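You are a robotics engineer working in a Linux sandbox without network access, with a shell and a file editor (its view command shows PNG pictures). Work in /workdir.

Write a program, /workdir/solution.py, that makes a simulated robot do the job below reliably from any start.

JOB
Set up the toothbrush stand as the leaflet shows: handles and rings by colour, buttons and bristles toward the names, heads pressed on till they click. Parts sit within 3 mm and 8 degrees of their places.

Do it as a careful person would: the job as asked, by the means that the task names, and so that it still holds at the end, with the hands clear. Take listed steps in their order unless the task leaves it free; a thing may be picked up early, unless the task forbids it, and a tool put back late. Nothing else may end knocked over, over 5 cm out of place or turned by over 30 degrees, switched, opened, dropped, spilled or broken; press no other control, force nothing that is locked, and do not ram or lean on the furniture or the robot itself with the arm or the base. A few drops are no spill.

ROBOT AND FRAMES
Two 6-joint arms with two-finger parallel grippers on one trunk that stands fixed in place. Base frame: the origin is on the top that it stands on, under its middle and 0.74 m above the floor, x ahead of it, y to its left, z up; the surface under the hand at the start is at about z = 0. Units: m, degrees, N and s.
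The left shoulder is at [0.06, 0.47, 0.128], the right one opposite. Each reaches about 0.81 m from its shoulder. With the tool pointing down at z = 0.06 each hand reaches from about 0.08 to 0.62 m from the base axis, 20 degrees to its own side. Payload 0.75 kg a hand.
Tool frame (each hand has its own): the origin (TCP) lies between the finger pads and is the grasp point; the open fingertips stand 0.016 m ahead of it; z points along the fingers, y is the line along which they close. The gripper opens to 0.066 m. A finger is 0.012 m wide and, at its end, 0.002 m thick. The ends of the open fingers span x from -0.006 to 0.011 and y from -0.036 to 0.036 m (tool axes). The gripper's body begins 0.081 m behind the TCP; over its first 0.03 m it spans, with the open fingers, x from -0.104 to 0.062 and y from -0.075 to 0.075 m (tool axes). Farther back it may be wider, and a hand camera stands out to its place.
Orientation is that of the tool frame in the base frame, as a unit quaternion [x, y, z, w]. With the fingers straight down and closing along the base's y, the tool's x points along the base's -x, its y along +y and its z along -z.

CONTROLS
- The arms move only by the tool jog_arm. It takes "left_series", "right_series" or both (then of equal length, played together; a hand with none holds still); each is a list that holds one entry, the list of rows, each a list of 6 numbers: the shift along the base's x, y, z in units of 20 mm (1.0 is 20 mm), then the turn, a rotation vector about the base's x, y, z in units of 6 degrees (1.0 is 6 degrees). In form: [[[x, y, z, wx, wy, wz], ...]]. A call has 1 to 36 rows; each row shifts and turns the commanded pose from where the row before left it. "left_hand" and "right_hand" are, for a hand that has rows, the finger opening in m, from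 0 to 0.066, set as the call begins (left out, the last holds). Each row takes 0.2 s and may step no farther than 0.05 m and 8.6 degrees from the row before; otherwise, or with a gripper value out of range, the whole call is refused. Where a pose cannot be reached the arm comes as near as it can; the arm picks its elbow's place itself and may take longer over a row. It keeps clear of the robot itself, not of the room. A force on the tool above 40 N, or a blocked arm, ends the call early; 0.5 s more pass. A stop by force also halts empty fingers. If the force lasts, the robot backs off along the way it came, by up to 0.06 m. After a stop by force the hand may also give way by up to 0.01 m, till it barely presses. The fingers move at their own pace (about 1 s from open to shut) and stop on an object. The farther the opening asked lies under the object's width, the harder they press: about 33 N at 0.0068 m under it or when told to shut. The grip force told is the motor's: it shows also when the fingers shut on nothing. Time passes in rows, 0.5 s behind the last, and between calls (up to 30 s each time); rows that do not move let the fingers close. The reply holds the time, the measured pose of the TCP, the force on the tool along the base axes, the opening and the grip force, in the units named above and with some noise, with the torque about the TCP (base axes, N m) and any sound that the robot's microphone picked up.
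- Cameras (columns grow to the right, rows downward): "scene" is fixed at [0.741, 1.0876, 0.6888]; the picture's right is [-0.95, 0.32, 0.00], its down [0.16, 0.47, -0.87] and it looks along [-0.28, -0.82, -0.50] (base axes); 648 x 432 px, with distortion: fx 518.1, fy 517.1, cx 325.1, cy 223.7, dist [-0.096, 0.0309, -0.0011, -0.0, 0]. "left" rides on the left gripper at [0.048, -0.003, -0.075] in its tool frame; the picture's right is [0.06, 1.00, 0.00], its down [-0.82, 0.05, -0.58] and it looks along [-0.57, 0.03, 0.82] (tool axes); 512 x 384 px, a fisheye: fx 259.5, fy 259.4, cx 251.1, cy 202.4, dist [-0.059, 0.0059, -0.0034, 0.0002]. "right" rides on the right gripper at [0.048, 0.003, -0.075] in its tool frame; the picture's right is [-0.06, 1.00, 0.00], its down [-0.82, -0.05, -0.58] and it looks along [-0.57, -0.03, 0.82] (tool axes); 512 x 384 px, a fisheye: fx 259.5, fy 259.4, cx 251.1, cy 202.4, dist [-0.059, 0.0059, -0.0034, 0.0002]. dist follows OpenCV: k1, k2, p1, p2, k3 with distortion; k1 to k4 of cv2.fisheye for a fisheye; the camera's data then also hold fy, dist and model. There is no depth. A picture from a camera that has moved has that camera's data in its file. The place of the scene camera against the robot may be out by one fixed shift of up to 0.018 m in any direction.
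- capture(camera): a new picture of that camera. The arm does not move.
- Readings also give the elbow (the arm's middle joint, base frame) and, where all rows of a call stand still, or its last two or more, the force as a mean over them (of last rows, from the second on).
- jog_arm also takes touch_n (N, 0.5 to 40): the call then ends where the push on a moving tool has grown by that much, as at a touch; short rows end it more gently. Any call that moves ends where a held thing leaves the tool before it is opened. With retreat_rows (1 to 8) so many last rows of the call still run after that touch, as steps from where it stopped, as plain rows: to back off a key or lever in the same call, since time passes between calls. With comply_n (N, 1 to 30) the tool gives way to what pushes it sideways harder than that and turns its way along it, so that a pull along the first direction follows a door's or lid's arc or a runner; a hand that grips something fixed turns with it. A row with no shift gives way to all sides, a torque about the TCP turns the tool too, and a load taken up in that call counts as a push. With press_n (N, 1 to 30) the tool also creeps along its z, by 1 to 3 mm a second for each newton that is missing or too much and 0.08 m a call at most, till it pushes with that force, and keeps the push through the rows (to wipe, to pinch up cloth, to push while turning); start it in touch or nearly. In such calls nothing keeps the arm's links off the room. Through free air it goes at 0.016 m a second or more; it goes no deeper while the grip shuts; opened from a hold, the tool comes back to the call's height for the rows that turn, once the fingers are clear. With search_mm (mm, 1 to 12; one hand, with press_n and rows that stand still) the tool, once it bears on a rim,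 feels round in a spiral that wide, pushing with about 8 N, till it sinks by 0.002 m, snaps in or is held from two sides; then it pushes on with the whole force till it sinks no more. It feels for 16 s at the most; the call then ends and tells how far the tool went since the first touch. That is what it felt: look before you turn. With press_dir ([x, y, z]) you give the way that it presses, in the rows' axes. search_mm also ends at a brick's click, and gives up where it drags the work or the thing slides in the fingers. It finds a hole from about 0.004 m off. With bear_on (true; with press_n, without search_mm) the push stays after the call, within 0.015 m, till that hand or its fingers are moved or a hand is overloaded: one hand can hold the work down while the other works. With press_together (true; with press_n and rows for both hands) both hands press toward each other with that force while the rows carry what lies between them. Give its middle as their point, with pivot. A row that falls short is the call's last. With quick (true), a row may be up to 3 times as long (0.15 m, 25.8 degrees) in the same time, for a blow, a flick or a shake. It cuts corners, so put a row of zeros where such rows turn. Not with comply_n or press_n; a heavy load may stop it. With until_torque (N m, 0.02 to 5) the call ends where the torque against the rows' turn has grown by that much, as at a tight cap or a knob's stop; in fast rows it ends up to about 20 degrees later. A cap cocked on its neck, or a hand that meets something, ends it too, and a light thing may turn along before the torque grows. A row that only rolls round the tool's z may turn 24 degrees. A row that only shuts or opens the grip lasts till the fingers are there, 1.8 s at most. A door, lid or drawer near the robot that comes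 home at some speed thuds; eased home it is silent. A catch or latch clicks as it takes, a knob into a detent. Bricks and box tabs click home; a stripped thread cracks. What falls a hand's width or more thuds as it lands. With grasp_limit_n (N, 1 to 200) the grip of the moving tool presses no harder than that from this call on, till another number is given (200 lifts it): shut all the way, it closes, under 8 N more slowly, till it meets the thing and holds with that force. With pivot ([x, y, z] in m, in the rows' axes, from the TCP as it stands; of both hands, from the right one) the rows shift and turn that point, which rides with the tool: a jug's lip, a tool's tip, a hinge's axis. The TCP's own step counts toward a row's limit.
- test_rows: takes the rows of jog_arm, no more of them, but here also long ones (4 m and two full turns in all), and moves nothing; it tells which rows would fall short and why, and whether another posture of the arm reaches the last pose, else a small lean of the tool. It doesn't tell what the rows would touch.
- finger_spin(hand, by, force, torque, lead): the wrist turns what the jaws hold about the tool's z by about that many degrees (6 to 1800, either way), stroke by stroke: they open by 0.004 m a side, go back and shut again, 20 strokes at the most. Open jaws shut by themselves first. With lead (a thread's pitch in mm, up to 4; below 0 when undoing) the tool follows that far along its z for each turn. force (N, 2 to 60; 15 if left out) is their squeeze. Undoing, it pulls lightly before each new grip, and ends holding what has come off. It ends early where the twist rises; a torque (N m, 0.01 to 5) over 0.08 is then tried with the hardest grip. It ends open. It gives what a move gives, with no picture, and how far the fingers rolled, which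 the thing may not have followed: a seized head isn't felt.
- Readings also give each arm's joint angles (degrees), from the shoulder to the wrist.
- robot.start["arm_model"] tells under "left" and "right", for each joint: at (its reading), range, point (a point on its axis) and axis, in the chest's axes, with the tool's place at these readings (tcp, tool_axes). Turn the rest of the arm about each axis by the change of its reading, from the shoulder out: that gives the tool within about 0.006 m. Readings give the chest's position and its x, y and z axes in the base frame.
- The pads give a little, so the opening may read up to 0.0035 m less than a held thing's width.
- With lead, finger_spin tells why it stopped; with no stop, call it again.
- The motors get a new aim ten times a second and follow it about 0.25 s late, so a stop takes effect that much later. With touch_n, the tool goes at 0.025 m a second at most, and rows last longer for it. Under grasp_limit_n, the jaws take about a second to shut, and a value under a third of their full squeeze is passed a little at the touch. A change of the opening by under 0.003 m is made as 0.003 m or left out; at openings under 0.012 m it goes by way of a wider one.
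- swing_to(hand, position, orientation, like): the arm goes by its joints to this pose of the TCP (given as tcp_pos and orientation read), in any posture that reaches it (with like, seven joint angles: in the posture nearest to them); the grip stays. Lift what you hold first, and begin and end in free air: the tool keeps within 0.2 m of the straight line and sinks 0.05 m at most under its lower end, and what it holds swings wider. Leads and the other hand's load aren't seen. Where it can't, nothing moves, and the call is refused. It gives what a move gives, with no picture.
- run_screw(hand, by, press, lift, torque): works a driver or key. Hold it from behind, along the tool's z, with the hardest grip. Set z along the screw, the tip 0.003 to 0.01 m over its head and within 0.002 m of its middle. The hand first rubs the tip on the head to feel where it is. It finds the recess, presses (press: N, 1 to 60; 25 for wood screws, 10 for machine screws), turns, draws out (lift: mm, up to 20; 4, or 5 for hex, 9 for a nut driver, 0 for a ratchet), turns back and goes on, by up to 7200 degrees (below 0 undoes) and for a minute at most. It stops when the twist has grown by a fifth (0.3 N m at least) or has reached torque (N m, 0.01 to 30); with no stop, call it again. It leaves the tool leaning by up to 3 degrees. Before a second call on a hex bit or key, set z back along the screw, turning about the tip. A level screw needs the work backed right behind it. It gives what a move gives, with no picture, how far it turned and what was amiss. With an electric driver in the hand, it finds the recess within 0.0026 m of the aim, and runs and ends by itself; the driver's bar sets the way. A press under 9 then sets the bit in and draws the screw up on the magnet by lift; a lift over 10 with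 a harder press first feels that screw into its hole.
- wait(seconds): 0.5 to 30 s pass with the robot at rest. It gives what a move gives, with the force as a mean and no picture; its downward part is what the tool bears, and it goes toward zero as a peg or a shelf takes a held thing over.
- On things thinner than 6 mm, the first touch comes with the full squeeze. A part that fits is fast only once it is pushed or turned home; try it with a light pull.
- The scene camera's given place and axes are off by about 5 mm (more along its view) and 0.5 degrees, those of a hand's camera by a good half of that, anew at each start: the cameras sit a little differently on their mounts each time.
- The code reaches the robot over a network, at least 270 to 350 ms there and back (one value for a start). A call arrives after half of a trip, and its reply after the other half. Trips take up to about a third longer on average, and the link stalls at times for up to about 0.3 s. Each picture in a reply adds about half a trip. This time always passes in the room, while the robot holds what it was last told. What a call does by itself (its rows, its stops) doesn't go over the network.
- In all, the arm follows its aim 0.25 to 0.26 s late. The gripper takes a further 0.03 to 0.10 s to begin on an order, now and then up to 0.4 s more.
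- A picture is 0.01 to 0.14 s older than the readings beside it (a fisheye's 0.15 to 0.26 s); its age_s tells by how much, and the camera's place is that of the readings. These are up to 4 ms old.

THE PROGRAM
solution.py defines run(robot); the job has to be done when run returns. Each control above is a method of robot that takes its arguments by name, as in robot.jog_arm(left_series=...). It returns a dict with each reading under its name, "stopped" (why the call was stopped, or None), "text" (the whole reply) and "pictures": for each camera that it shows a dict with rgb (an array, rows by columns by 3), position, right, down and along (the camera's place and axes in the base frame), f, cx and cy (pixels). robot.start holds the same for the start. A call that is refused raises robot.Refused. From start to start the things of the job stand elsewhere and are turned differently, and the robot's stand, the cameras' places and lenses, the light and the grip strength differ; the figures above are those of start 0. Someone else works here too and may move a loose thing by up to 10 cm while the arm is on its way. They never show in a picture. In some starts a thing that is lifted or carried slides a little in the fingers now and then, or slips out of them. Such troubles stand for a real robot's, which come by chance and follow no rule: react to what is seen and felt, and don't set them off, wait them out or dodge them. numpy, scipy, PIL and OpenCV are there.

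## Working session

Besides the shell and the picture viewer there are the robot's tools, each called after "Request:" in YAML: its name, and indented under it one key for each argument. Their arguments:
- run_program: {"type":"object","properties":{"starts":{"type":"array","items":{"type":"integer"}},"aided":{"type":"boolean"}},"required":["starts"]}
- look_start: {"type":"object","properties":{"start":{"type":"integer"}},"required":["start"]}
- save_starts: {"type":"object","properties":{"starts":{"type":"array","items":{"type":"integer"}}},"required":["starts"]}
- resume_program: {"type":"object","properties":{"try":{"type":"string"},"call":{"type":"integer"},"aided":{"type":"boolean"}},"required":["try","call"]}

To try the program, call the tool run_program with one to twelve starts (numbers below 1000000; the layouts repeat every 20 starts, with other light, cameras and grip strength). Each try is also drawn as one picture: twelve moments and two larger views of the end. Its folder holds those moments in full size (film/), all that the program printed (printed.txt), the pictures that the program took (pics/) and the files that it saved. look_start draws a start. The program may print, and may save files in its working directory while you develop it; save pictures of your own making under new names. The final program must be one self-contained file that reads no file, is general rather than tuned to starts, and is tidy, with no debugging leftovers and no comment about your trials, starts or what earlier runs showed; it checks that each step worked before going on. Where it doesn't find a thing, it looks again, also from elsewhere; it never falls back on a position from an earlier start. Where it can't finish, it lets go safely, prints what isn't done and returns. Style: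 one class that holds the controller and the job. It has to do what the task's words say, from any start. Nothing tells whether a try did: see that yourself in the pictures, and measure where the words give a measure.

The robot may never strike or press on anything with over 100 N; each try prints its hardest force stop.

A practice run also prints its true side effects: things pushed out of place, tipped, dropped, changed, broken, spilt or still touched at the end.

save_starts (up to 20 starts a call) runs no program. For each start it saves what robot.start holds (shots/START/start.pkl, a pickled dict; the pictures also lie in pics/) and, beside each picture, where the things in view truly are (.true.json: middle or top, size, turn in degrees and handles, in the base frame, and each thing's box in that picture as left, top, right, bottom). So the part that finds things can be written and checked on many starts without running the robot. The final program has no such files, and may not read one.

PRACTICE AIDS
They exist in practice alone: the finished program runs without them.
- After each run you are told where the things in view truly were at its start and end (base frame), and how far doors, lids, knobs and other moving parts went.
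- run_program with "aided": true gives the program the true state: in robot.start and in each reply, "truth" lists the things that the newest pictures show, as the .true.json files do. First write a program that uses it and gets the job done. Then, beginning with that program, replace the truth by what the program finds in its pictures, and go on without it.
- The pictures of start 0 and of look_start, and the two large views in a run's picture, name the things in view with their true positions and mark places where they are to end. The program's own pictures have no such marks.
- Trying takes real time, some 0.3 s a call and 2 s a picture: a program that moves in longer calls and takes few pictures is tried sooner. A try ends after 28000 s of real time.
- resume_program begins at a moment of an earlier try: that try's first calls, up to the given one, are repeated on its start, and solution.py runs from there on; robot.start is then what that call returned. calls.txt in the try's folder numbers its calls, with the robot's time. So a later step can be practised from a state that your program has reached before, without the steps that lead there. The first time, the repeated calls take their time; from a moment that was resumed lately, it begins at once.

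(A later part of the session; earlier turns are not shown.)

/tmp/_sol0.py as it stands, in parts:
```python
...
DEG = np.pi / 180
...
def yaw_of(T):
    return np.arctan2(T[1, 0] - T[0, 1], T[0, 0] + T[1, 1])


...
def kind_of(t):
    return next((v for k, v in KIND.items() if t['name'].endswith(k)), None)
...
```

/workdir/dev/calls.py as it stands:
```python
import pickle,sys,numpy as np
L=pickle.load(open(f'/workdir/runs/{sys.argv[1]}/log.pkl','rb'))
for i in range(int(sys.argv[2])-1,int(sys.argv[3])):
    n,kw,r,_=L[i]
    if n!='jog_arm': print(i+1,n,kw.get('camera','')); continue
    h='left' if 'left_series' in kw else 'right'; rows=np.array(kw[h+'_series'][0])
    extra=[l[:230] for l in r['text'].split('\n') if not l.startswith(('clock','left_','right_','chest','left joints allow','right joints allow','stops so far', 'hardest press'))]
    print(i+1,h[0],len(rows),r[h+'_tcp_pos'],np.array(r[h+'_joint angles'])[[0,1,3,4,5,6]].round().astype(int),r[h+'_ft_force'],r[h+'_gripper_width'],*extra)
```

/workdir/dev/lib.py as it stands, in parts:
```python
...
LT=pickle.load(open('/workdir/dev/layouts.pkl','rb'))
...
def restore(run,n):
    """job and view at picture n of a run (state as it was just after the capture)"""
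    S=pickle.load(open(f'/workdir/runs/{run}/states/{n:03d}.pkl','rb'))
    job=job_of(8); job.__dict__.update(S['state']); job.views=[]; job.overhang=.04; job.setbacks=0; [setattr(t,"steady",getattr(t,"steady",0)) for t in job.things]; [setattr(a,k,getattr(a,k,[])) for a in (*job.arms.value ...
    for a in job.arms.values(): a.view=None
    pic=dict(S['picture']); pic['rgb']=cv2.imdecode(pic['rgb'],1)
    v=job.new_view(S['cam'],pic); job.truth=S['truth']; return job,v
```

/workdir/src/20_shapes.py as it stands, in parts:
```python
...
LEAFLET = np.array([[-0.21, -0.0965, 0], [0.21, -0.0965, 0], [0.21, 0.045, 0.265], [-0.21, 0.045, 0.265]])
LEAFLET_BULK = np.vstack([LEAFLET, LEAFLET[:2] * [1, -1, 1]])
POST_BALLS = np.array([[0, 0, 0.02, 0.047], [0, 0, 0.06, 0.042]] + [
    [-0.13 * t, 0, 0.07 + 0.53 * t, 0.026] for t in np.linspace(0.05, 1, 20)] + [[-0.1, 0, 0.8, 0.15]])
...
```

```bash
cd /workdir && sed -n 1,200p runs/024_start85/trace.txt | cut -c1-260 | tail -n +22; python3 dev/calls.py 024_start85 66 72 | cut -c1-400
```

```text
   find thand True 7 score 0.67 [ 0.377 -0.325  0.006] e[-2,-2,0]y169
   find bhand True 7 score 0.67 [ 0.496 -0.323  0.006] e[-3,-2,0]y49
   find phand True 7 score 0.85 [ 0.316 -0.324  0.006] e[-3,0,0]y2
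   find yhand True 7 score 0.67 [ 0.437 -0.325  0.006] e[-2,-3,0]y-13
   find tring True 7 score 0.54 [0.49  0.215 0.021] e[4,0,5]t90/0
   find bring True 7 score 0.80 [0.306 0.161 0.009] e[2,1,0]t90/53
   find pring True 7 score 0.89 [0.616 0.238 0.   ] e[2,-1,0]
   find yring True 7 score 0.92 [0.387 0.171 0.012] e[1,0,0]
   find head0 True 7 score 0.78 [0.41  0.245 0.012] e[2,1,0]y-13
   find head1 True 7 score 0.76 [0.47  0.245 0.012] e[2,0,0]y-18
   find head2 True 7 score 0.74 [0.349 0.246 0.012] e[1,1,0]y-14
   find head3 True 7 score 0.70 [0.529 0.245 0.012] e[1,0,0]y-6
26 [69s] calibrate left
   #10 l stan:G(0.73,0.70,0.55,153,-1)e[-67,-19,0]y-0 boar:F tring:T yring:T head0:F head1:F head3:F
SETBACK 29 something is not where it was
29 [85s] recover
29 [85s] calibrate left
   #11 l stan:H()e[-66,-19,0]y-0 boar:F tring:T yring:T head0:F head1:F
   TEXT 32 ['the left forearm leant on something, up to 8 N']
   #12 l stan:H()e[-66,-19,0]y-0 boar:T tring:T head1:F
   #13 l stan:H()e[-66,-19,0]y-0 leaf:T bloc:F bring:T yring:T
   #14 l stan:H()e[-67,-19,0]y-0 bloc:F
38 [106s] calibrate right
   #15 r stan:H()e[-67,-19,0]y-0 boar:F
   #16 r stan:H()e[-66,-19,0]y-0 boar:F bring:T yring:T
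   #17 r stan:H()e[-66,-19,0]y-0 boar:F
   #18 r stan:H()e[-66,-19,0]y-0 boar:G(0.80,0.25)
   find stan True 9 score 0.95 [0.532 0.015 0.   ] e[3,-6,0]y-0
48 [135s] study head0
   #19 l stan:F(0.78,1.00,1.00,207,4)e[0,-2,0]y0 boar:F cup:F tring:T yring:T head0:F(0.92,0.44)e[3,0,0]y0 head1:F head2:F head0:+2~2.0
   #20 l boar:F cup:F tring:T bring:T pring:F yring:T head0:F(0.92,0.43)e[3,0,0]y-0 head1:F head2:F head3:F head0:-1~2.0 head1:+1~2.0 head3:-1~2.0 head2:-0~2.0
   in_place head0 False [ 569.7 -118.2    0.4  -59.2] 2 e[3,0,0]y-0
   plan head0 left relay [ 0.3  -0.01] pitch 10 w 0.011 worth 1.20
53 [150s] pick head0 
   #21 l stan:F(0.60,1.00,1.00,162,1)e[0,-2,0]y0 boar:F cup:F tring:T yring:T head0:F(0.93,0.32)e[3,-1,0]y0 head1:F head2:F head0:+2~2.0 head2:+2~2.0 head1:-1~2.0
   #22 l stan:F(0.45,1.00,1.00,134,1)e[0,-2,0]y0 boar:F cup:F yring:T head0:F(0.90,0.35)e[3,-1,0]y1 head1:F head2:F head3:F head0:+2~2.0 head2:+2~2.0 head1:+2~2.0
   #23 l stan:F(0.38,1.00,1.00,117,1)e[0,-2,0]y0 boar:F cup:F yring:T head0:F(0.88,0.33)e[2,-1,0]y1 head1:F head2:F head3:F head0:+1~2.0 head2:-1~2.0
   shut 0.0099 32.8
   #24 l stan:F(0.55,1.00,0.99,155,0)e[0,-2,0]y0 boar:F cup:F yring:T head0*:F(0.67,0.22)e[2,-1,-1]y0q0.80/0.00 head1:T head2:F head3:F head0*:-0~2.0 head2:+0~2.0
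   plan head0* left relay [0.27 0.05] pitch 8 w None worth 0.70
65 [173s] set_down head0* 
   #25 l boar:F bring:T yring:T head0*:T(0.84,0.36)e[0,-2,0]y1q0.60/0.00 head2:F head0*:-1~2.0
   TEXT 70 ['stopped in row 11 (right hand): the force on the tool passed its limit at 46 N (the readings are from after the stop); the commanded pose is now the measured one']
SETBACK 70 the right arm was stopped: stopped in row 11 (right hand): the force on the tool passed its limit at 46 N (the readings are from after the stop); the commanded pose is now the measured one
70 [192s] recover
   plan head0* left relay [ 0.32 -0.01] pitch 8 w None worth 0.70
70 [194s] set_down head0* 
   #26 l boar:T bring:T head0*:F(0.63,0.27)e[-1,-1,0]y1q0.81/0.00 head0*:+2~2.0
   #27 r boar:T head0*:F(0.48,0.98,0.66,48,0)e[1,-1,0]y1q0.64/0.65
   #28 l bring:T head0*:H()e[0,0,0]y1
82 [236s] let_go head0*  
   #29 l stan:F(0.27,1.00,1.00,84,5)e[0,-2,0]y0 boar:F bring:T head0:F head0:-1~2.0
86 [242s] study head1
   in_place head1 False [ 568.5 -120.3    0.4  -59. ] 3 e[2,-2,0]y0
   plan head1 left relay [ 0.31 -0.1 ] pitch 20 w 0.011 worth 1.15
86 [244s] pick head1 
   #30 l stan:F(0.91,0.99,0.99,243,2)e[0,-2,0]y0 boar:F cup:F tring:T head1:F(0.92,0.34)e[2,-2,0]y0 head3:F head1:+1~2.0 head3:-0~2.0
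   #31 l stan:F(0.75,1.00,1.00,220,2)e[0,-2,0]y0 boar:F cup:F tring:T pring:T head1:F(0.94,0.33)e[2,-2,0]y0 head3:F head1:+1~2.0
   #32 l stan:F(0.52,1.00,1.00,163,2)e[0,-2,0]y0 boar:F cup:F tring:T pring:F head1:F(0.98,0.99,0.81,98,3)e[2,-2,0]y0 head3:F
   shut 0.0099 33.1
   #33 l stan:F(0.88,1.00,1.00,248,1)e[0,-2,0]y0 boar:F cup:F tring:T head1*:F(0.80,0.98,0.92,87,2)e[2,-2,-1]y-1q0.81/0.00
   plan head1* left relay [ 0.26 -0.09] pitch 19 w None worth 0.70
99 [266s] set_down head1* 
   #34 l head1*:F(0.88,0.50,0.83,79,2)e[0,-1,-1]y-0q0.63/0.00
   #35 r stan:F(0.29,1.00,1.00,112,3)e[0,-2,0]y0 boar:F head0:F head1*:F(0.56,0.78,0.80,60,2)e[0,-2,1]y-0q0.78/0.75
   #36 l head1*:H()e[-1,-1,1]y-1
111 [301s] let_go head1*  
   #37 l head1:F head1:+2~2.0
115 [307s] study head2
   in_place head2 False [ 567.8 -127.2    0.3  -59. ] 3 e[2,-1,0]y-0
   plan head2 left relay [ 0.41 -0.16] pitch 45 w 0.009 worth -1.27
115 [312s] pick head2 
   #38 l stan:F(0.98,1.00,1.00,258,3)e[0,-2,0]y0 boar:F cup:F tring:T yring:T head2:F(0.83,0.99,0.86,86,6)e[2,-1,-1]y0
   #39 l stan:F(0.93,0.98,1.00,257,1)e[0,-2,0]y0 boar:F cup:F tring:T yring:T head2:F(1.00,0.94,0.72,104,4)e[2,-1,0]y0
   #40 l stan:F(0.77,0.95,0.98,223,1)e[0,-2,0]y0 boar:F cup:F yring:T head2:F(1.00,0.82,0.79,133,2)e[2,-1,0]y0
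   shut 0.0112 33.1
   #41 l stan:F(0.84,0.98,1.00,245,1)e[0,-2,0]y0 boar:F cup:F tring:T yring:T head2*:F(0.76,0.78,0.74,113,2)e[1,-1,1]y0q0.67/0.00 head3:T
   plan head2* left relay [0.23 0.11] pitch 46 w None worth -0.68
131 [342s] set_down head2* 
   #42 l head0:F head1:F head2*:G(0.69,0.76,0.50,81,-1)e[7,2,2]y2t2/23q0.41/0.51
   #43 r stan:F(0.21,1.00,0.98,97,5)e[0,-2,0]y0 boar:F bring:T yring:F head0:T head2*:F()e[11,3,3]y2t3/23q0.35/0.56
   #44 r bring:T head2*:F()e[8,3,1]y3t10/23q0.46/0.59
   #45 l head0:F head1:F head2*:H()e[9,3,0]y4t0/19
146 [413s] let_go head2*  
   #46 l leaf:T head1:F head2:T
150 [420s] study head3
   in_place head3 False [ 576.2 -120.3    0.7  -58.5] 2 e[4,-2,-1]y1
   plan head3 left relay [ 0.45 -0.08] pitch 45 w 0.009 worth -1.29
150 [425s] pick head3 
   #47 l cup:F pring:F head3:F(0.94,0.93,0.79,89,9)e[3,-2,-1]y1
   #48 l boar:F cup:F pring:F head3:F(1.00,0.94,0.63,93,4)e[3,-2,-1]y1
   #49 l boar:F cup:F tring:T pring:F head3:F(1.00,0.86,0.84,143,4)e[3,-2,-1]y1
   shut 0.0112 33.2
   #50 l boar:F cup:F pring:F head3*:F(0.70,0.78,0.86,117,1)e[3,-3,-1]y0q0.67/0.00
   plan head3* left relay [ 0.37 -0.18] pitch 45 w None worth -0.68
164 [454s] set_down head3* 
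   #51 l bloc:F head3*:F(0.70,0.90,0.80,107,4)e[-1,-2,-1]y1q0.76/0.00
   #52 r bloc:F thand:F phand:F head1:F head3*:F(0.30,0.98,0.89,16,2)e[-2,-1,1]y1q0.80/0.00
   #53 r stan:F(0.77,0.69,0.75,138,10)e[-1,-2,0]y0 bloc:F thand:F phand:F yhand:F head0:T head3*:F(0.27,0.99,0.97,29,0)e[-2,-2,0]y2q0.91/0.00
   #54 l bloc:T head3*:H()e[-2,-2,0]y2
178 [522s] let_go head3*  
   #55 l bloc:F yhand:F head3:F
END 182 55 528s
66 l 36 [0.2691, 0.0544, 0.1244] [  61   29   69    4   90 -158] [-4.3, 8.2, -2.0] 0.0099
67 l 1 [0.2691, 0.0544, 0.1244] [  61   29   69    4   90 -158] [-4.9, 8.8, -1.3] 0.0099
68 capture left
69 r 36 [0.1786, -0.0757, 0.3823] [ 92   9  58 -43 104  55] [1.2, -7.5, -6.6] 0.066
70 r 14 [0.1647, 0.0158, 0.2581] [ 94  18  73 -46  82  77] [0.7, -2.1, -0.9] 0.066 stopped in row 11 (right hand): the force on the tool passed its limit at 46 N (the readings are from after the stop); the commanded pose is now the measured one
71 r 36 [0.3823, -0.336, 0.4742] [ 31  -1  45 -16 109  18] [3.4, 2.9, 4.7] 0.066
72 r 23 [0.3233, -0.4722, 0.4574] [ -1 -23  72   1 100  -1] [2.8, -0.3, 5.7] 0.066
```

```bash
cd /workdir && head -22 runs/024_start85/trace.txt | cut -c1-200; ls runs/024_start85 runs/024_start85/film; cat > /tmp/a.py <<'E'
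exec(open('/workdir/dev/lib.py').read())
for t in LT[5]: 
    if kind_of(t) in ('leaflet','stand','board','block'): print(t['name'],t['centre'],t['yaw'],t.get('size'))
for n in (10,11,25,26):
    job,v=restore('024_start85',n)
    L=[t for t in job.things if t.kind=='leaflet'][0]
    print(n,L.T[:3,3],yaw_of(L.T)/DEG,L.lost, job.ceiling, [(t['centre'],t['yaw']) for t in job.truth if 'leaflet' in t['name']])
print(LEAFLET, LEAFLET_BULK, POST_BALLS)
E
OMP_NUM_THREADS=1 python3 /tmp/a.py; python3 dev/calls.py 024_start85 26 34 | cut -c1-250
```

```text
0 [0s] survey
   find leaf True 7 score 0.67 [0.083 0.033 0.   ] e[-86,69,0]
   find boar True 7 score 0.87 [0.437 0.213 0.   ] 
   find bloc True 7 score 0.64 [ 0.404 -0.322  0.   ] e[-5,1,0]
   find cup True 7 score 0.85 [0.413 0.328 0.   ] e[0,-1,-1]
   find thand True 7 score 0.72 [ 0.376 -0.324  0.006] e[-3,-1,0]y102
   find bhand True 7 score 0.68 [ 0.496 -0.323  0.006] e[-3,-2,0]y-126
   find phand True 7 score 0.86 [ 0.316 -0.323  0.006] e[-3,1,0]y164
   find yhand True 7 score 0.71 [ 0.436 -0.323  0.006] e[-3,-1,0]y-47
   find tring True 7 score 0.50 [0.486 0.206 0.012] e[0,-5,0]
   find bring True 7 score 0.81 [0.305 0.16  0.009] e[2,1,0]t90/53
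   find pring True 7 score 0.88 [0.615 0.237 0.   ] e[1,-2,0]
   find yring True 7 score 0.92 [0.386 0.17  0.012] e[0,-1,0]
   find head0 True 7 score 0.78 [0.409 0.244 0.012] e[2,0,0]y-2
   find head1 True 7 score 0.76 [0.469 0.245 0.012] e[1,-1,0]y-15
   find head2 True 7 score 0.74 [0.349 0.245 0.012] e[1,0,0]y-17
   find head3 True 7 score 0.68 [0.528 0.244 0.012] e[1,-1,0]y-6
   find leaf True 7 score 0.57 [-0.037 -0.029  0.   ] e[-206,7,0]
   find boar True 7 score 0.91 [0.437 0.213 0.   ] 
   find bloc True 7 score 0.86 [ 0.403 -0.323  0.   ] e[-6,0,0]
   find cup True 7 score 0.89 [0.414 0.327 0.   ] e[1,-2,-1]
   find thand True 7 score 0.67 [ 0.377 -0.325  0.006] e[-2,-2,0]y169
runs/024_start85:
calls.txt
film
film.png
log.pkl
pics
printed.txt
solution.py
states
trace.txt

runs/024_start85/film:
00_0s.png
01_22s.png
02_58s.png
03_109s.png
04_147s.png
05_177s.png
06_226s.png
07_271s.png
08_344s.png
09_412s.png
10_522s.png
11_617s.png
toothbrush stand [0.462, 0.003, 0.015] 149.0 [0.32, 0.08, 0.03]
peg board [0.438, 0.217, 0.014] 90.0 [0.11, 0.25, 0.028]
leaflet [0.169, -0.036, 0.133] 91.0 [0.42, 0.193, 0.265]
handle block [0.409, -0.323, 0.012] 91.0 [0.056, 0.25, 0.024]
10 [-0.0373 -0.0293  0.    ] 161.84929145440992 False 0 [([0.169, -0.036, 0.133], 91.0)]
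11 [-0.0373 -0.0293  0.    ] 161.84929145440992 False 0 [([0.169, -0.036, 0.133], 91.0)]
25 [-0.0373 -0.0293  0.    ] 161.84929145440992 False 0 [([0.168, -0.036, 0.133], 91.0)]
26 [-0.0373 -0.0293  0.    ] 161.84929145440992 False 0 [([0.171, -0.02, 0.133], 91.0)]
[[-0.21   -0.0965  0.    ]
 [ 0.21   -0.0965  0.    ]
 [ 0.21    0.045   0.265 ]
 [-0.21    0.045   0.265 ]] [[-0.21   -0.0965  0.    ]
 [ 0.21   -0.0965  0.    ]
 [ 0.21    0.045   0.265 ]
 [-0.21    0.045   0.265 ]
 [-0.21    0.0965  0.    ]
 [ 0.21    0.0965  0.    ]] [[ 0.      0.      0.02    0.047 ]
 [ 0.      0.      0.06    0.042 ]
 [-0.0065  0.      0.0965  0.026 ]
 [-0.013   0.      0.123   0.026 ]
 [-0.0195  0.      0.1495  0.026 ]
 [-0.026   0.      0.176   0.026 ]
 [-0.0325  0.      0.2025  0.026 ]
 [-0.039   0.      0.229   0.026 ]
 [-0.0455  0.      0.2555  0.026 ]
 [-0.052   0.      0.282   0.026 ]
 [-0.0585  0.      0.3085  0.026 ]
 [-0.065   0.      0.335   0.026 ]
 [-0.0715  0.      0.3615  0.026 ]
 [-0.078   0.      0.388   0.026 ]
 [-0.0845  0.      0.4145  0.026 ]
 [-0.091   0.      0.441   0.026 ]
 [-0.0975  0.      0.4675  0.026 ]
 [-0.104   0.      0.494   0.026 ]
 [-0.1105  0.      0.5205  0.026 ]
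 [-0.117   0.      0.547   0.026 ]
 [-0.1235  0.      0.5735  0.026 ]
 [-0.13    0.      0.6     0.026 ]
 [-0.1     0.      0.8     0.15  ]]
26 capture right
27 r 33 [0.3228, -0.4696, 0.4513] [  2 -24  73  -2 100   0] [3.9, 0.5, 4.8] 0.066
28 l 31 [0.4166, 0.0707, 0.103] [ 40  34  66  22  75 104] [-6.6, 6.0, -0.3] 0.066
29 capture left
30 l 5 [0.4048, 0.0692, 0.1038] [ 44  33  66  15  76 103] [9.2, -8.7, -0.2] 0.066
31 capture left
32 l 24 [0.402, 0.015, 0.0721] [ 69  35  93 -86  52 132] [0.6, -0.4, 3.8] 0.066 the left forearm leant on something, up to 8 N
33 capture left
34 l 36 [0.4185, 0.1053, 0.1941] [ 29  36  56  46  98 -75] [-10.9, 5.4, -1.5] 0.066
```

```bash
cd /workdir && sed -n 1,140p src/20_shapes.py
```

```text
# ---------------------------------------------------------------- the parts
# A part's frame has its origin in the middle of its foot and z along its axis.
# Buttons, bristles and the names on the stand face its -y.

COLOURS = ('teal', 'blue', 'pink', 'yellow')
HOLE_X = np.array([-0.125, -0.070, -0.015, 0.040, 0.112])
HOLE_RADIUS = np.array([0.0144, 0.0144, 0.0144, 0.0144, 0.0244])
HOLE_FLOOR = 0.010
SLABS = {'stand': np.array([0.32, 0.08, 0.03]), 'block': np.array([0.056, 0.25, 0.024]),
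         'board': np.array([0.11, 0.25, 0.012])}
SHOULDER_Z = 0.118
SHAFT_TOP = 0.148
BUTTON_Z = 0.081
RING_HEIGHT = 0.008
HEAD_SEAT = 0.1285
HEAD_CATCH = 0.0075

# Profiles (radius, height) of the round parts, walked with the material on the left.
PROFILES = {kind: np.array(profile) / 1000 for kind, profile in {
    'handle': [[0, 0], [14, 0], [14, 97.7], [9.55, 117.8], [4.75, 117.8], [4.75, 125.8], [1.9, 125.8], [1.9, 146.8],
               [1.1, 148], [0, 148]],
    'ring': [[5.9, 0], [9, 0], [9, 8], [5.9, 8], [5.9, 0]],
    'head': [[0, 0], [6.55, 0], [6.55, 6.3], [3.25, 41], [2.83, 56], [0, 56]],
    'cup': [[0, 0], [24, 0], [24, 28], [27, 73.4], [25.7, 75], [24, 73.8], [21.5, 4], [0, 4]]}.items()}
# The plate and the bristles of a head, as boxes with rounded edges: middle, half size, rounding.
BRUSH = [(np.array([0, 0, 68]) / 1000, np.array([5.45, 2.7, 12]) / 1000, 0.0016),
         (np.array([0, -6.5, 68]) / 1000, np.array([4.7, 5, 10.35]) / 1000, 0.0005)]

# Edges of a finger that stand out in the hand camera; y counts outward from half the opening.
FINGER_EDGES = np.array([[[7.0, 0, 15.5], [-0.3, 0, 15.5]], [[-2.3, 0.2, 13.5], [-25.1, 6.6, -48.6]],
                         [[9.0, 3.6, 11.9], [16.4, 19.9, -25.5]]]) / 1000
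FINGER_HULLS = [np.array(hull) / 1000 for hull in (
    [[8.3, 0, 15.5], [-1.6, 0, 15.5], [8.3, 2, 15.5], [-30, 7.5, -60], [19, 26, -39], [19, 6, -42], [-20, 35, -60]],
    [[19, 6, -42], [29, 7, -50], [29, 24, -50], [19, 30, -40], [29, 7, -60], [29, 40, -66], [-22, 8, -64],
     [-22, 8, -80], [29, 7, -80], [29, 45, -80]])]
PAD = np.array([0.0033, 0.0, 0.0155])


def stroke(a, b, step):
    """Points about a step apart along a straight edge, with its direction."""
    a, b = np.asarray(a, float), np.asarray(b, float)
    n = int(np.clip(np.linalg.norm(b - a) / step, 2, 40))
    return a + (b - a) * ((np.arange(n) + 0.5) / n)[:, None], np.tile(unit(b - a), (n, 1))


def hoop(radius, z, step):
    """Points about a step apart round a circle on the z axis, with their radial directions."""
    n = int(np.clip(2 * np.pi * radius / step, 10, 48))
    a = (np.arange(n) + 0.5) * 2 * np.pi / n
    radial = np.c_[np.cos(a), np.sin(a), 0 * a]
    return radius * radial + z * UP, radial


def gather(pieces):
    """Joins (points, directions, outward directions, kind of edge) into one outline."""
    if not pieces:
        return np.zeros((0, 3)), np.zeros((0, 3)), np.zeros((0, 3)), np.zeros(0)
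    return tuple(np.concatenate([np.broadcast_to(p[i], p[0].shape if i < 3 else len(p[0])) for p in pieces])
                 for i in range(4))


def inside_profile(profile, points):
    """Whether points lie within the round part with this profile."""
    r, z = np.hypot(points[..., 0], points[..., 1]), points[..., 2]
    inside = np.zeros(r.shape, bool)
    for (r0, z0), (r1, z1) in zip(profile[:-1], profile[1:]):
        if z0 != z1:
            inside ^= ((z0 > z) != (z1 > z)) & (r < r0 + (z - z0) * (r1 - r0) / (z1 - z0))
    return inside


def round_outline(profile, eye, step, creases=()):
    """The outline of a round part seen from eye: kind 1 for its silhouette, 0 for a crease."""
    edge = np.diff(profile, axis=0)
    normals = unit(np.c_[edge[:, 1], -edge[:, 0]])
    distance, bearing = max(np.hypot(eye[0], eye[1]), 1e-6), np.arctan2(eye[1], eye[0])
    pieces = []
    for i, (nr, nz) in enumerate(normals):
        (r0, z0), (r1, z1) = profile[i], profile[i + 1]
        grazing = (nr * r0 - nz * (eye[2] - z0)) / (nr * distance) if nr > 0.5 else 2
        for side in (-1, 1) if abs(grazing) < 0.97 else ():
            radial = about(2, bearing + side * np.arccos(grazing))[:, 0]
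            pieces.append(stroke(r0 * radial + z0 * UP, r1 * radial + z1 * UP, step) + (nr * radial + nz * UP, 1))
        if r0 == 0:
            continue
        points, radial = hoop(r0, z0, step)
        faces = [n[0] * radial + n[1] * UP for n in (normals[i - 1], normals[i])]
        seen = [(face * unit(eye - points)).sum(1) > 0 for face in faces]
        convex = edge[i - 1, 0] * edge[i, 1] - edge[i - 1, 1] * edge[i, 0] > 0
        for kind, keep in ((1, (seen[0] != seen[1]) & convex), (0, seen[0] & seen[1] & (i in creases))):
            pieces.append((points[keep], np.cross(UP, radial[keep]), (faces[0] + faces[1])[keep], kind))
    return pieces


def box_outline(middle, half, rounding, eye, step):
    """The silhouette of a box with rounded edges."""
    core, pieces = half - rounding, []
    for i, j, k in ((0, 1, 2), (1, 2, 0), (2, 0, 1)):
        for sj, sk in ((-1, -1), (-1, 1), (1, -1), (1, 1)):
            along, out_j, out_k = np.eye(3)[[i, j, k]] * [[1], [sj], [sk]]
            centre = middle + core * (out_j + out_k)
            if ((eye - centre) @ out_j > 0) != ((eye - centre) @ out_k > 0):
                outward = unit(np.cross(along, eye - centre))
                outward *= np.sign(outward @ (out_j + out_k))
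                centre = centre + rounding * outward
                pieces.append(stroke(centre - core * along, centre + core * along, step) + (outward, 1))
    return pieces


def inside_part(kind, points):
    inside = inside_profile(PROFILES[kind], points)
    for middle, half, rounding in BRUSH if kind == 'head' else ():
        inside |= np.linalg.norm(np.maximum(np.abs(points - middle) - half + rounding, 0), axis=-1) < rounding
    return inside


def slab_outline(kind, eye, step):
    """The edges of a slab's top that show against the table, and the rims of the stand's holes."""
    size = SLABS[kind]
    corners = np.array([[-1, -1], [1, -1], [1, 1], [-1, 1]]) * size[:2] / 2
    pieces = []
    for a, b in zip(corners, np.roll(corners, -1, 0)):
        outward = np.r_[unit(a + b), 0]
        facing = outward @ (eye - np.r_[a, 0]) > 0
        z = 0 if facing and kind != 'stand' else size[2]
        pieces.append(stroke(np.r_[a, z], np.r_[b, z], step) + (outward, 0 if facing and kind == 'stand' else 1))
    for x, radius in zip(HOLE_X, HOLE_RADIUS) if kind == 'stand' else ():
        points, radial = hoop(radius, size[2], step)
        pieces.append((points + [x, 0, 0], np.cross(UP, radial), -radial, 2))
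    return gather(pieces)


def finger_outline(opening):
    pieces = []
    for side in (-1, 1):
        for (a, b), step, outward in zip(FINGER_EDGES, (0.001, 0.0025, 0.002), (UP, (-1, -1, 0), (1, 1, 0))):
            ends = (np.array([a, b]) + [0, opening / 2, 0]) * [1, side, 1]
            pieces.append(stroke(ends[0], ends[1], step) + (np.array(outward) * [1, side, 1], 3))
```

```bash
cd /workdir && cat src/40_finding.py
```

```text
    # ------------------------------------------------------------ finding things by their colour

    def sort_colours(self, view):
        """Finds how much each pixel looks like each colour, with the table as the standard."""
        camera = self.arms.get(view.name, self.scene)
        log = np.log(view.image + 6)
        hue, view.light = log[..., [0, 2]] - log[..., 1:2], log.mean(2)
        uv = project(view, self.table_points(0.012) * [1, 1, 0])
        uv = uv[sample(self.open_mask(view, Record(kind='table', hue='white', lost=True)), uv) > 0.9]
        hues, lights = sample(hue, uv), sample(view.light, uv)
        blue = usual = np.median(camera.blues, 0) if len(camera.blues) > 2 else TABLE_BLUE
        for reach in (0.07, 0.06) if len(camera.blues) > 2 else (0.13, 0.1, 0.07):
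            shown = (np.linalg.norm(hues - blue, axis=1) < reach) & (lights > 3.7)
            if shown.sum() > 60:
                blue, camera.light = np.median(hues[shown], 0), np.median(lights[shown])
        if blue is not usual:
            camera.blues.append(blue)
        view.hue = (hue - (blue + np.median(camera.blues or [blue], 0)) / 2).astype(np.float32)
        cells = np.clip(view.hue * 100 + 200, 0, 399)
        view.like = {name: cv2.remap(chart, cells, None, cv2.INTER_LINEAR) for name, chart in HUE_CHARTS.items()}
        view.like['white'] *= np.clip((view.light - camera.light + 0.8) / 0.3, 0, 1)

    def open_mask(self, view, thing):
        """One for the pixels that may show this thing; a half where it has a confusing ground, zero where it cannot show."""
        reach = self.depth_of(view, thing)
        mask, ground = (view.depth < reach).astype(np.uint8), view.blocked.copy()
        for other in self.things:
            if other is thing or other.lost:
                continue
            if other.kind in PART_BALLS:
                balls = self.balls_of(other) + [0, 0, 0, 0.003 * (other.hue == thing.hue)]
                if thing.kind not in PART_BALLS or self.in_front(view, other, thing):
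                    self.draw_balls(mask, view, balls)
                elif other.hue == thing.hue:
                    self.draw_balls(ground, view, balls)
            elif other.kind == 'leaflet' or other.hue == thing.hue:
                corners = LEAFLET_BULK * [1.04, 1.08, 1.04] if other.kind == 'leaflet' else box_corners(
                    SLABS[other.kind] * [0.5, 0.5, 1] + 0.003)
                depth = self.solid_depth(view, carry(other.T, corners))
                mask |= depth < reach
                ground |= depth < FAR
            elif other.kind == 'stand' and thing.kind == 'ring' and carry(inverse(other.T), view.T[:3, 3])[1] < -0.04:
                mask |= self.solid_depth(view, carry(other.T, box_corners([0.16, 0.003, 0.031]) - [0, 0.04, 0])) < reach
        return (1 - mask) * (1 - 0.5 * ground.astype(np.float32))

    def depth_of(self, view, thing):
        """How far from the camera something may be and still hide some of a thing."""
        if thing.lost or thing.kind not in PART_BALLS:
            return FAR
        return np.linalg.norm(self.balls_of(thing)[:, :3] - view.T[:3, 3], axis=1).max()

    def in_front(self, view, one, other):
        """Whether one thing may hide some of the other."""
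        places = np.array([self.where(thing)[:3, 3] for thing in (one, other)]) - view.T[:3, 3]
        if np.linalg.norm((places[0] - places[1])[:2]) < 0.015:
            return other.lost or places[0, 2] > places[1, 2]
        return other.lost or np.linalg.norm(places[0, :2]) < np.linalg.norm(places[1, :2]) - 0.015 or bool(one.hand)

    def match(self, view, mask, thing, T, widen=1.0):
        """For poses T: the share of the outline that the view shows, and the share where it looks like the thing."""
        inner, outer = probes(thing.kind, T, view, widen)
        within, without = project(view, inner), project(view, outer)
        exposed = self.exposed(thing, inner.reshape(-1, 3), view.T[:3, 3]).reshape(inner.shape[:-1])
        beside = sample(mask, without)
        shown = np.minimum(2 * sample(mask, within), 1) * exposed * (0.3 + 0.7 * beside)
        beside = np.maximum(2 * beside - 1, 0)
        if thing.hue == 'white':
            beside = beside * np.clip(1.3 - np.abs(sample(view.light, within) - sample(view.light, without)) / 0.2, 0, 1)
        alike = sample(view.like[thing.hue], within)
        if thing.kind == 'ring':
            # So small a thing blurs into its ground: its colour need show only in part of it.
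            contrast = np.linalg.norm(sample(view.hue, within) - sample(view.hue, without), axis=-1)
            alike = np.maximum(alike, np.minimum(contrast / 0.3, 1) * np.minimum(3 * alike.mean(1, keepdims=True), 1))
        return shown.mean(1), (shown * alike * (1 - beside * sample(view.like[thing.hue], without))).mean(1)

    def ground(self, points):
        """The height of what lies under these points."""
        height = np.zeros(points.shape[:-1])
        for slab in self.things:
            if slab.kind in SLABS and not slab.lost:
                local, size = carry(inverse(slab.T), points)[..., :2], SLABS[slab.kind]
                height[(np.abs(local) < size[:2] / 2).all(-1)] = size[2]
                for seat in SEATS[slab.kind]:
                    height[np.linalg.norm(local - seat[:2], axis=-1) < 0.008] = seat[2]
        return height

    def resting(self, kind, places):
        """The poses in which a thing rests, for rows of (x and y of its middle, yaw, tilt, roll)."""
        R = about(2, places[:, 2]) @ about(1, places[:, 3])
        T = pose(np.c_[places[:, :2], np.zeros(len(places))] - LENGTH.get(kind, 0) / 2 * R[..., 2], R)
        if kind in PROFILES:
            radius, z = PROFILES[kind][PROFILES[kind][:, 0] > 0.003].T
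            centres = carry(T, z[:, None] * UP)
            low = centres + radius[:, None] * R[:, None, :, 0] * (places[:, 3, None, None] > 0)
            T[:, 2, 3] += (self.ground(low) - low[..., 2]).max(1)
        return T @ upright((0, 0, 0), places[:, 4] * (kind == 'head'))

    def seeds(self, thing, views, masks, n):
        """Places where a thing might be, going by the pixels of its colour."""
        random, kind, T = self.random, thing.kind, thing.T
        tilt = np.round(tilt_of(T) / (np.pi / 2)) % 2 * np.pi / 2
        found = [np.r_[carry(T, LENGTH.get(kind, 0) / 2 * UP)[:2], np.arctan2(T[1, 2], T[0, 2]) if tilt else yaw_of(T), tilt, 0]]
        for view, mask in zip(views, masks):
            v, u = np.nonzero(view.like[thing.hue] * mask > 0.5)
            if not len(u):
                continue
            chosen = random.integers(len(u), size=4 * n)
            tilt = random.choice([0, 90 * DEG, 50 * DEG], 4 * n, p=[0.5, 0.4, 0.1]) * (kind in PROFILES)
            places = np.c_[np.zeros((4 * n, 2)), random.uniform(-np.pi, np.pi, 4 * n), tilt, np.zeros(4 * n)]
            if kind in SLABS:
                spots = random.uniform([-0.5, -0.5, 1], [0.5, 0.5, 1], (4 * n, 3)) * SLABS[kind]
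            elif kind == 'leaflet':
                spots = LEAFLET[0] + random.uniform(0, 1, (4 * n, 2)) @ (LEAFLET[[1, 3]] - LEAFLET[0])
            else:
                spots = random.uniform(0.1, 0.8, (4 * n, 1)) * LENGTH[kind] * UP
            spots = carry(self.resting(kind, places), spots[:, None])[:, 0]
            level = spots[:, 2] + (kind in PROFILES) * random.uniform(0, 0.012, 4 * n)
            places[:, :2] = (on_level(view, np.c_[u[chosen], v[chosen]], level) - spots)[:, :2]
            found.append(places[self.on_table(places)][:n])
        for slab in self.things if kind in PROFILES else ():
            if slab.kind in SEATS:
                seats = carry(slab.T, np.vstack([SEATS[slab.kind], SEATS[slab.kind] * [-1, 1, 1]]))
                found.append(np.c_[seats[:, :2], np.zeros((len(seats), 3))])
        return np.vstack(found)

    def on_table(self, points, margin=0.0):
        return ((points[..., :2] > self.table[0] + margin) & (points[..., :2] < self.table[1] - margin)).all(-1)

    def search(self, thing, views):
        """The resting pose in which a thing best matches these views, and how well."""
        kind, random = thing.kind, self.random
        masks = [self.open_mask(view, thing) for view in views]
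        small = kind in PROFILES
        places = self.seeds(thing, views, masks, (2000 if small else 6000) // len(views))
        step = np.array([0.008, 0.008, 0.4, 0.3] if small else [0.03, 0.03, 0.15, 0])
        for widen, kept in ((2.5, 80), (2, 60), (2, 40), (1.5, 25), (1, 15), (1, 8), (1, 4), (1, 1)):
            T = self.resting(kind, places)
            shown, alike = 0.3, 0.0
            for view, mask in zip(views, masks):
                weight = np.minimum(view.focal[0] / 500 / np.linalg.norm(T[:, :3, 3] - view.T[:3, 3], axis=1), 2) ** 2
                seen, matched = self.match(view, mask, thing, T, widen)
                shown, alike = shown + weight * seen, alike + weight * matched
            unusual = 0.04 * (places[:, 3] > 0) + 0.04 * ~np.isin(places[:, 3], (0, 90 * DEG))
            score = alike / shown * self.on_table(places) - unusual
            order = np.argsort(-score)[:kept]
            best = T[order[0]], score[order[0]]
            changed = np.repeat(places[order], 500 // kept, 0)
            changed[:, :3] += step[:3] * random.normal(size=(len(changed), 3)) * random.lognormal(-0.5, 1, (len(changed), 1))
            changed[:, 2] += np.pi * (random.random(len(changed)) < 0.15)
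            changed[:, 4] += random.choice([0, 0.3, 3], len(changed)) * random.normal(size=len(changed))
            leaning = (changed[:, 3] > 0) & (random.random(len(changed)) < 0.4)
            changed[leaning, 3] = np.clip(changed[leaning, 3] + step[3] * random.normal(size=leaning.sum()), 0, 90 * DEG)
            places, step = np.vstack([places[order], changed]), step * 0.72
        return best

    def find_table(self, views):
        """Sets the bounds of the table to the rectangle in which the views show its blue."""
        grid = np.stack(np.meshgrid(np.arange(-0.6, 1.0, 0.01), np.arange(-1, 1, 0.01), [0], indexing='ij'), -1)[:, :, 0]
        blue = np.zeros(grid.shape[:2])
        for view in views:
            blue += sample((view.like['table'] - 0.3) * (1 - view.blocked), project(view, grid))
        spans = [slice(None), slice(50, 150)]
        for axis in (0, 1, 0, 1):
            sums = np.r_[0, np.cumsum(blue[:, spans[1]].sum(1) if axis == 0 else blue[spans[0]].sum(0))]
            end = np.argmax(sums - np.minimum.accumulate(sums))
            spans[axis] = slice(end - np.argmin(sums[end::-1]), max(end, 1))
        corners = grid[spans[0], spans[1]][[0, -1], [0, -1], :2]
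        self.table = np.array([np.minimum(corners[0], BASES[0]), np.maximum(corners[1], BASES[1])])

    def find(self, thing, views):
        """Searches the views for a thing and notes where it is; False if they do not show it."""
        thing.lost = True
        T, score = self.search(thing, views)
        if score < FOUND[thing.kind] or (thing is self.stand and T[:3, 0] @ thing.T[:3, 0] < 0):
            return False
        tilt = tilt_of(T)
        level = [0.0004, 0.5 * DEG] if tilt < DEG else [0.001, 4 * DEG] if tilt > 89 * DEG else [0.003, 12 * DEG]
        if thing.kind not in PROFILES:
            level = [0.0002, 0.05 * DEG]
        if thing.kind in ('block', 'board') and T[:3, 0] @ thing.T[:3, 0] < 0:
            T = T @ upright((0, 0, 0), np.pi)
        under = [slab for slab in (self.stand, self.board, self.block) if thing.kind in PROFILES and not slab.lost
                 and box_distance(T[:3, 3], slab.T, SLABS[slab.kind] * [0.5, 0.5, 1]) < 0.001]
        self.relocate(thing, T, [0.008, 0.008, level[0], level[1], level[1], 4 * DEG], under[0] if under else None)
        thing.fits = thing.facing = 0
        return True

    def observe(self, view, thing, support=0.6):
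        """Measures a thing in a view and tells how that went."""
        prior, T = self.seeming_doubt(view, thing), self.where(thing)
        mask = self.open_mask(view, thing)
        root = np.linalg.cholesky(prior + np.diag([0.0005] * 3 + [0.003] * 3) ** 2)
        x = np.zeros((1, 6))
        for step, n, kept, widen in ((1.3, 300, 15, 2), (0.5, 150, 8, 1.5), (0.25, 100, 4, 1), (0.12, 60, 1, 1)):
            x = np.vstack([x, np.repeat(x, n // len(x), 0) + step * self.random.normal(size=(n // len(x) * len(x), 6))])
            shown, alike = self.match(view, mask, thing, nudged_many(T, x @ root.T), widen)
            if kept == 15 and shown.mean() < 0.2:
                x, shown, alike = 0 * x, 0 * shown, 0 * alike
                break
            order = np.argsort(0.004 * np.square(x).sum(1) - alike / (shown + 0.1))[:kept]
            x, shown, alike = x[order], shown[order], alike[order]
        verdict = THERE if alike[0] > 0.3 * shown[0] else GONE if shown[0] > 0.5 else HIDDEN
        thing.report = (shown[0], alike[0] / max(shown[0], .01))  # DEV
        if thing.kind == 'leaflet' or (verdict != THERE and not thing.hand):
            return verdict
        fit = self.fit(view, thing, T, prior, root @ x[0] * (np.trace(prior[:3, :3]) > 0.0015 ** 2 and not thing.hand))
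        good = fit and fit.support > support + 0.1 * (verdict != THERE) and fit.count > (50 if thing.kind in SLABS else 14)
        good = good and self.absorb(view, thing, fit, 40)
        thing.report += (fit.support, fit.count, getattr(fit, 'odds', -1)) if fit else ()  # DEV
        if thing.hand and not good:
            return GONE if fit and fit.support < 0.5 and len(fit.good) > 30 else THERE if fit else HIDDEN
        return FITTED if good else verdict

    def see_ring(self, view, ring):
        """Tells whether a ring is on its handle: it then covers the white collar with its colour."""
        T = self.where(ring.holder)
        eye = carry(inverse(T), view.T[:3, 3]) - SHOULDER_Z * UP
        angles = np.arctan2(eye[1], eye[0]) + np.arange(-40, 41, 10) * DEG
        uv = project(view, carry(T, np.c_[0.00475 * np.cos(angles), 0.00475 * np.sin(angles), SHOULDER_Z + 0.003 + 0 * angles]))
        blocked = self.hidden_mask(view, ring, skip=self.riders(ring.holder))
        if ring.holder.verdict != FITTED or unit(eye)[2] > 0.94 or sample(1 - blocked.astype(np.float32), uv).min() < 0.9:
            return HIDDEN
        share = sample(view.like[ring.hue], uv).mean()
        ring.report = (share, unit(eye)[2])  # DEV
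        return FITTED if share > 0.6 else GONE if share < 0.35 else HIDDEN

    def find_stand(self, views):
        """Takes the stand from the view that shows it best; the views that agree set their cameras by it."""
        stand = self.stand
        found = sorted((self.search(stand, [view]) + (view,) for view in views), key=lambda one: -one[1])
        if found[0][1] < FOUND['stand']:
            return []
        self.reset(stand, found[0][0], [0.05, 0.05, 0.0002, 0.05 * DEG, 0.05 * DEG, 6 * DEG])
        fit = self.fit(found[0][2], stand, stand.T, np.diag([0.005] * 3 + [2 * DEG] * 3) ** 2)
        if not fit or fit.support < 0.6:
            stand.lost = True
            return []
        self.absorb(found[0][2], stand, fit)
        return [found[0][2]] + [view for _, _, view in found[1:] if self.observe(view, stand) == FITTED]

    def find_all(self, wanted, views):
        """Searches the views for these things; twice over, as each thing found explains some of what they show."""
        for view in views:
            self.aim_view(view)
            self.mask_robot(view)
        for thing in wanted * (len(wanted) > 1):
            self.find(thing, views)
        for thing in wanted:
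            if self.find(thing, views):
                measured = 0
                for view in sorted(views, key=lambda view: np.linalg.norm(view.T[:3, 3] - thing.T[:3, 3]) / view.focal[0]):
                    measured += measured < 3 and self.observe(view, thing) == FITTED

    # ------------------------------------------------------------ which way buttons and bristles face

    def spin(self, thing, angle, spread):
        """Turns what is known of a thing about its own axis, and doubts the result by spread."""
        thing.T = thing.T @ upright((0, 0, 0), angle)
        self.covariance[thing.slot, thing.slot][3:, 3:] += spread ** 2 * np.outer(thing.T[:3, 2], thing.T[:3, 2])

    def see_button(self, view, handle):
        """Looks for the button on the side of a handle that faces the camera."""
        T = self.where(handle)
        eye = carry(inverse(T), view.T[:3, 3]) - BUTTON_Z * UP
        fit = abs(unit(eye)[2]) < 0.88 and self.fit(view, handle, T, np.diag([0.0015] * 3 + [DEG] * 3) ** 2)
        if not fit or fit.support < 0.6:
            return False
        T = nudged(T, fit.nudge)
        aside = np.arange(-76, 77, 2) * DEG
        angles, z = np.arctan2(eye[0], -eye[1]) + aside, np.arange(-0.014, 0.0141, 0.0005)
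        radial = np.c_[np.sin(angles), -np.cos(angles), 0 * angles]
        uv = project(view, carry(T, 0.0149 * radial + (BUTTON_Z + z)[:, None, None] * UP))
        hue, free = sample(view.hue, uv), sample(1 - self.hidden_mask(view, handle).astype(np.float32), uv)
        body = np.median(hue[:, 20:-20].reshape(-1, 2), 0)
        to_white = np.mean(HUES['white'], 0) - body
        if to_white @ to_white < 0.3 ** 2:
            return False
        pale = np.clip((hue - body) @ to_white / (to_white @ to_white), 0, 1)
        best = (0.35, None)
        for middle in aside[np.abs(aside) < 47 * DEG]:
            for height in (-0.002, 0, 0.002):
                away = np.hypot(0.0149 * (aside - middle), z[:, None] - height)
                spot, round_it = away < 0.0045, (away > 0.008) & (away < 0.011) & (np.abs(aside) < 50 * DEG)
                contrast = pale[spot].mean() - 1.5 * pale[round_it].mean()
                if contrast > best[0] and free[away < 0.008].min() > 0.9:
                    best = (contrast, np.maximum(pale - 0.5 * pale[spot].max(), 0) * (away < 0.008))
        if best[1] is None:
            return False
        middle = (best[1] @ aside).sum() / best[1].sum()
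        spread = (0.8 + 2.5 * (middle / (45 * DEG)) ** 2) * DEG + 25 * np.linalg.norm(eye) / view.focal[0]
        return self.take_facing(view, handle, wrap(np.arctan2(eye[0], -eye[1]) + middle), spread)

    def take_facing(self, view, thing, miss, spread):
        """Feeds the filter how far a view shows a thing turned about its axis; views that agree add to its facing."""
        slope = self.where(thing)[:3, 2] @ self.seeming_slope(view, thing)[3:]
        if thing.facing and miss ** 2 < 9 * (slope @ self.covariance @ slope + spread ** 2):
            thing.facing = min(thing.facing + 1, 3)
        elif thing.facing > 1 or (thing.facing and spread > 4.5 * DEG):
            thing.facing -= spread < 4.5 * DEG
            return False
        else:
            self.spin(thing, miss, 20 * DEG)
            miss, thing.facing = 0.0, 1
        self.correct(slope[None] / spread, np.array([miss / spread]))
        return True

    def face_head(self, views, head):
        """Finds roughly which way the bristles face, from the head's silhouettes."""
        angles = np.arange(0, 360, 10) * DEG
        T = np.repeat(self.where(head) @ upright((0, 0, 0), angles), 25, 0)
        T = shifted(T, np.tile([[x, y, 0] for x, y in 0.0008 * (np.array(list(np.ndindex(5, 5))) - 2)], (36, 1)))
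        score = np.zeros(36)
        for view in views:
            shown, alike = self.match(view, self.open_mask(view, head), head, T)
            score += (alike / (shown + 0.2)).reshape(36, 25).max(1)
        score = ndimage.uniform_filter1d(score, 3, mode='wrap')
        best = score.argmax()
        margin = score[best] - score[np.abs(wrap(angles - angles[best])) > 45 * DEG].max()
        if margin > 0.04:
            self.spin(head, angles[best], 12 * DEG)
        return margin

    def see_bristles(self, view, head):
        """Measures which way the bristles face, from the stripes that the top tufts make."""
        T, middle = self.where(head), np.array([0, -0.0072, 0.0775])
        eye = carry(inverse(T), view.T[:3, 3]) - middle
        if unit(eye)[2] < 0.65 or np.linalg.norm(eye) > 0.22:
            return False
        angles = np.arange(-30, 31) * DEG
        patch = np.stack(np.meshgrid(np.arange(-0.0055, 0.0056, 0.00025), np.arange(-0.003, 0.0031, 0.0005), 0), -1)
        points = middle + np.einsum('aij,yxj->ayxi', about(2, angles), patch[:, :, 0])
        uv = project(view, carry(T, points))
        free = sample(1 - self.hidden_mask(view, head).astype(np.float32), uv[30]).min(0) > 0.9
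        if free.sum() < 24:
            return False
        slopes = np.diff(sample(view.light, uv), axis=2)[..., free[1:] & free[:-1]]
        stripes = np.square(slopes.mean(1)).sum(1)
        best = stripes.argmax()
        head.report = (stripes[best] / np.square(slopes[best]).mean(0).sum(), np.sqrt(stripes[best]))  # DEV
        if not 3 < best < len(angles) - 4 or stripes[best] < 0.6 * np.square(slopes[best]).mean(0).sum():
            return False
        weights = np.maximum(stripes - 0.8 * stripes[best], 0)
        return self.take_facing(view, head, weights @ angles / weights.sum(), 2 * DEG)
```

```bash
cd /workdir && cat /tmp/v.py; ls runs; grep -h "find leaf" runs/*/trace.txt | cut -c1-100; OMP_NUM_THREADS=1 python3 /tmp/v.py 024_start85 1 2 3 4 5 6 7 8 9
```

```text
import sys; exec(open('/workdir/dev/lib.py').read())
run=sys.argv[1]; ims=[]
for n in sys.argv[2:]:
    job,v=restore(run,int(n)); ims.append(label(draw_things(job,v,1),n))
save('/tmp/v.png',tile(ims,min(3,len(ims))))
002_start8
003_start13
004_start10
004_start11
004_start17
005_start11
006_start11
007_start11
008_start11
009_start11
010_start31
010_start8
011_start8
012_start8
013_start8
014_start20
014_start21
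014_start22
014_start36
016_start24
016_start25
016_start31
016_start32
016_start35
017_start28
017_start30
018_start20
018_start22
018_start28
018_start30
019_start22
019_start28
020_start60
020_start68
021_start0
021_start8
022_start69
022_start88
023_start82
023_start83
023_start85
023_start92
024_start85
024_start92
   find leaf True 7 score 0.90 [ 0.442 -0.145  0.   ] e[-2,7,0]
   find leaf True 7 score 0.90 [ 0.442 -0.145  0.   ] e[-2,7,0]
   find leaf True 7 score 0.60 [ 0.174 -0.07   0.   ] e[-8,7,0]
   find leaf True 7 score 0.60 [ 0.174 -0.069  0.   ] e[-8,8,0]
   find leaf True 7 score 0.61 [0.182 0.041 0.   ] 
   find leaf True 7 score 0.63 [0.184 0.048 0.   ] 
   find leaf True 7 score 0.82 [-0.202  0.074  0.   ] e[8,0,0]
   find leaf True 7 score 0.82 [-0.203  0.074  0.   ] e[7,0,0]
   find leaf True 7 score 0.89 [ 0.441 -0.146  0.   ] 
   find leaf True 7 score 0.89 [ 0.441 -0.147  0.   ] 
   find leaf True 7 score 0.51 [ 0.178 -0.081  0.   ] e[-4,-4,0]
   find leaf True 7 score 0.53 [ 0.178 -0.077  0.   ] e[-4,0,0]
   find leaf True 7 score 0.86 [-0.208  0.072  0.   ] e[2,-2,0]
   find leaf True 7 score 0.86 [-0.207  0.072  0.   ] e[3,-2,0]
   find leaf True 7 score 0.90 [ 0.44  -0.144  0.   ] 
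   find leaf True 7 score 0.90 [ 0.44  -0.144  0.   ] 
   find leaf True 7 score 0.68 [0.186 0.043 0.   ] e[9,-8,0]
   find leaf True 7 score 0.71 [0.187 0.04  0.   ] e[10,-11,0]
   find leaf True 7 score 0.90 [ 0.44  -0.145  0.   ] 
   find leaf True 7 score 0.90 [ 0.44  -0.145  0.   ] 
   find leaf True 7 score 0.66 [ 0.167 -0.128  0.   ] e[-4,10,0]
   find leaf True 7 score 0.67 [ 0.167 -0.128  0.   ] e[-4,10,0]
   find leaf True 7 score 0.88 [ 0.438 -0.147  0.   ] 
   find leaf True 7 score 0.88 [ 0.438 -0.147  0.   ] 
   find leaf True 7 score 0.80 [-0.206  0.075  0.   ] e[4,1,0]
   find leaf True 7 score 0.80 [-0.205  0.075  0.   ] e[5,1,0]
   find leaf True 7 score 0.87 [ 0.462 -0.032  0.   ] e[1,14,0]
   find leaf True 7 score 0.87 [ 0.462 -0.028  0.   ] e[1,18,0]
   find leaf True 7 score 0.63 [ 0.166 -0.03   0.   ] e[-3,6,0]
   find leaf True 7 score 0.72 [ 0.17  -0.042  0.   ] e[1,-6,0]
   find leaf True 7 score 0.84 [ 0.444 -0.01   0.   ] 
   find leaf True 7 score 0.86 [ 0.444 -0.01   0.   ] 
   find leaf True 7 score 0.67 [0.083 0.033 0.   ] e[-86,69,0]
   find leaf True 7 score 0.57 [-0.037 -0.029  0.   ] e[-206,7,0]
   find leaf True 7 score 0.85 [ 0.441 -0.016  0.   ] 
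   find leaf True 7 score 0.86 [ 0.436 -0.014  0.   ] 
```

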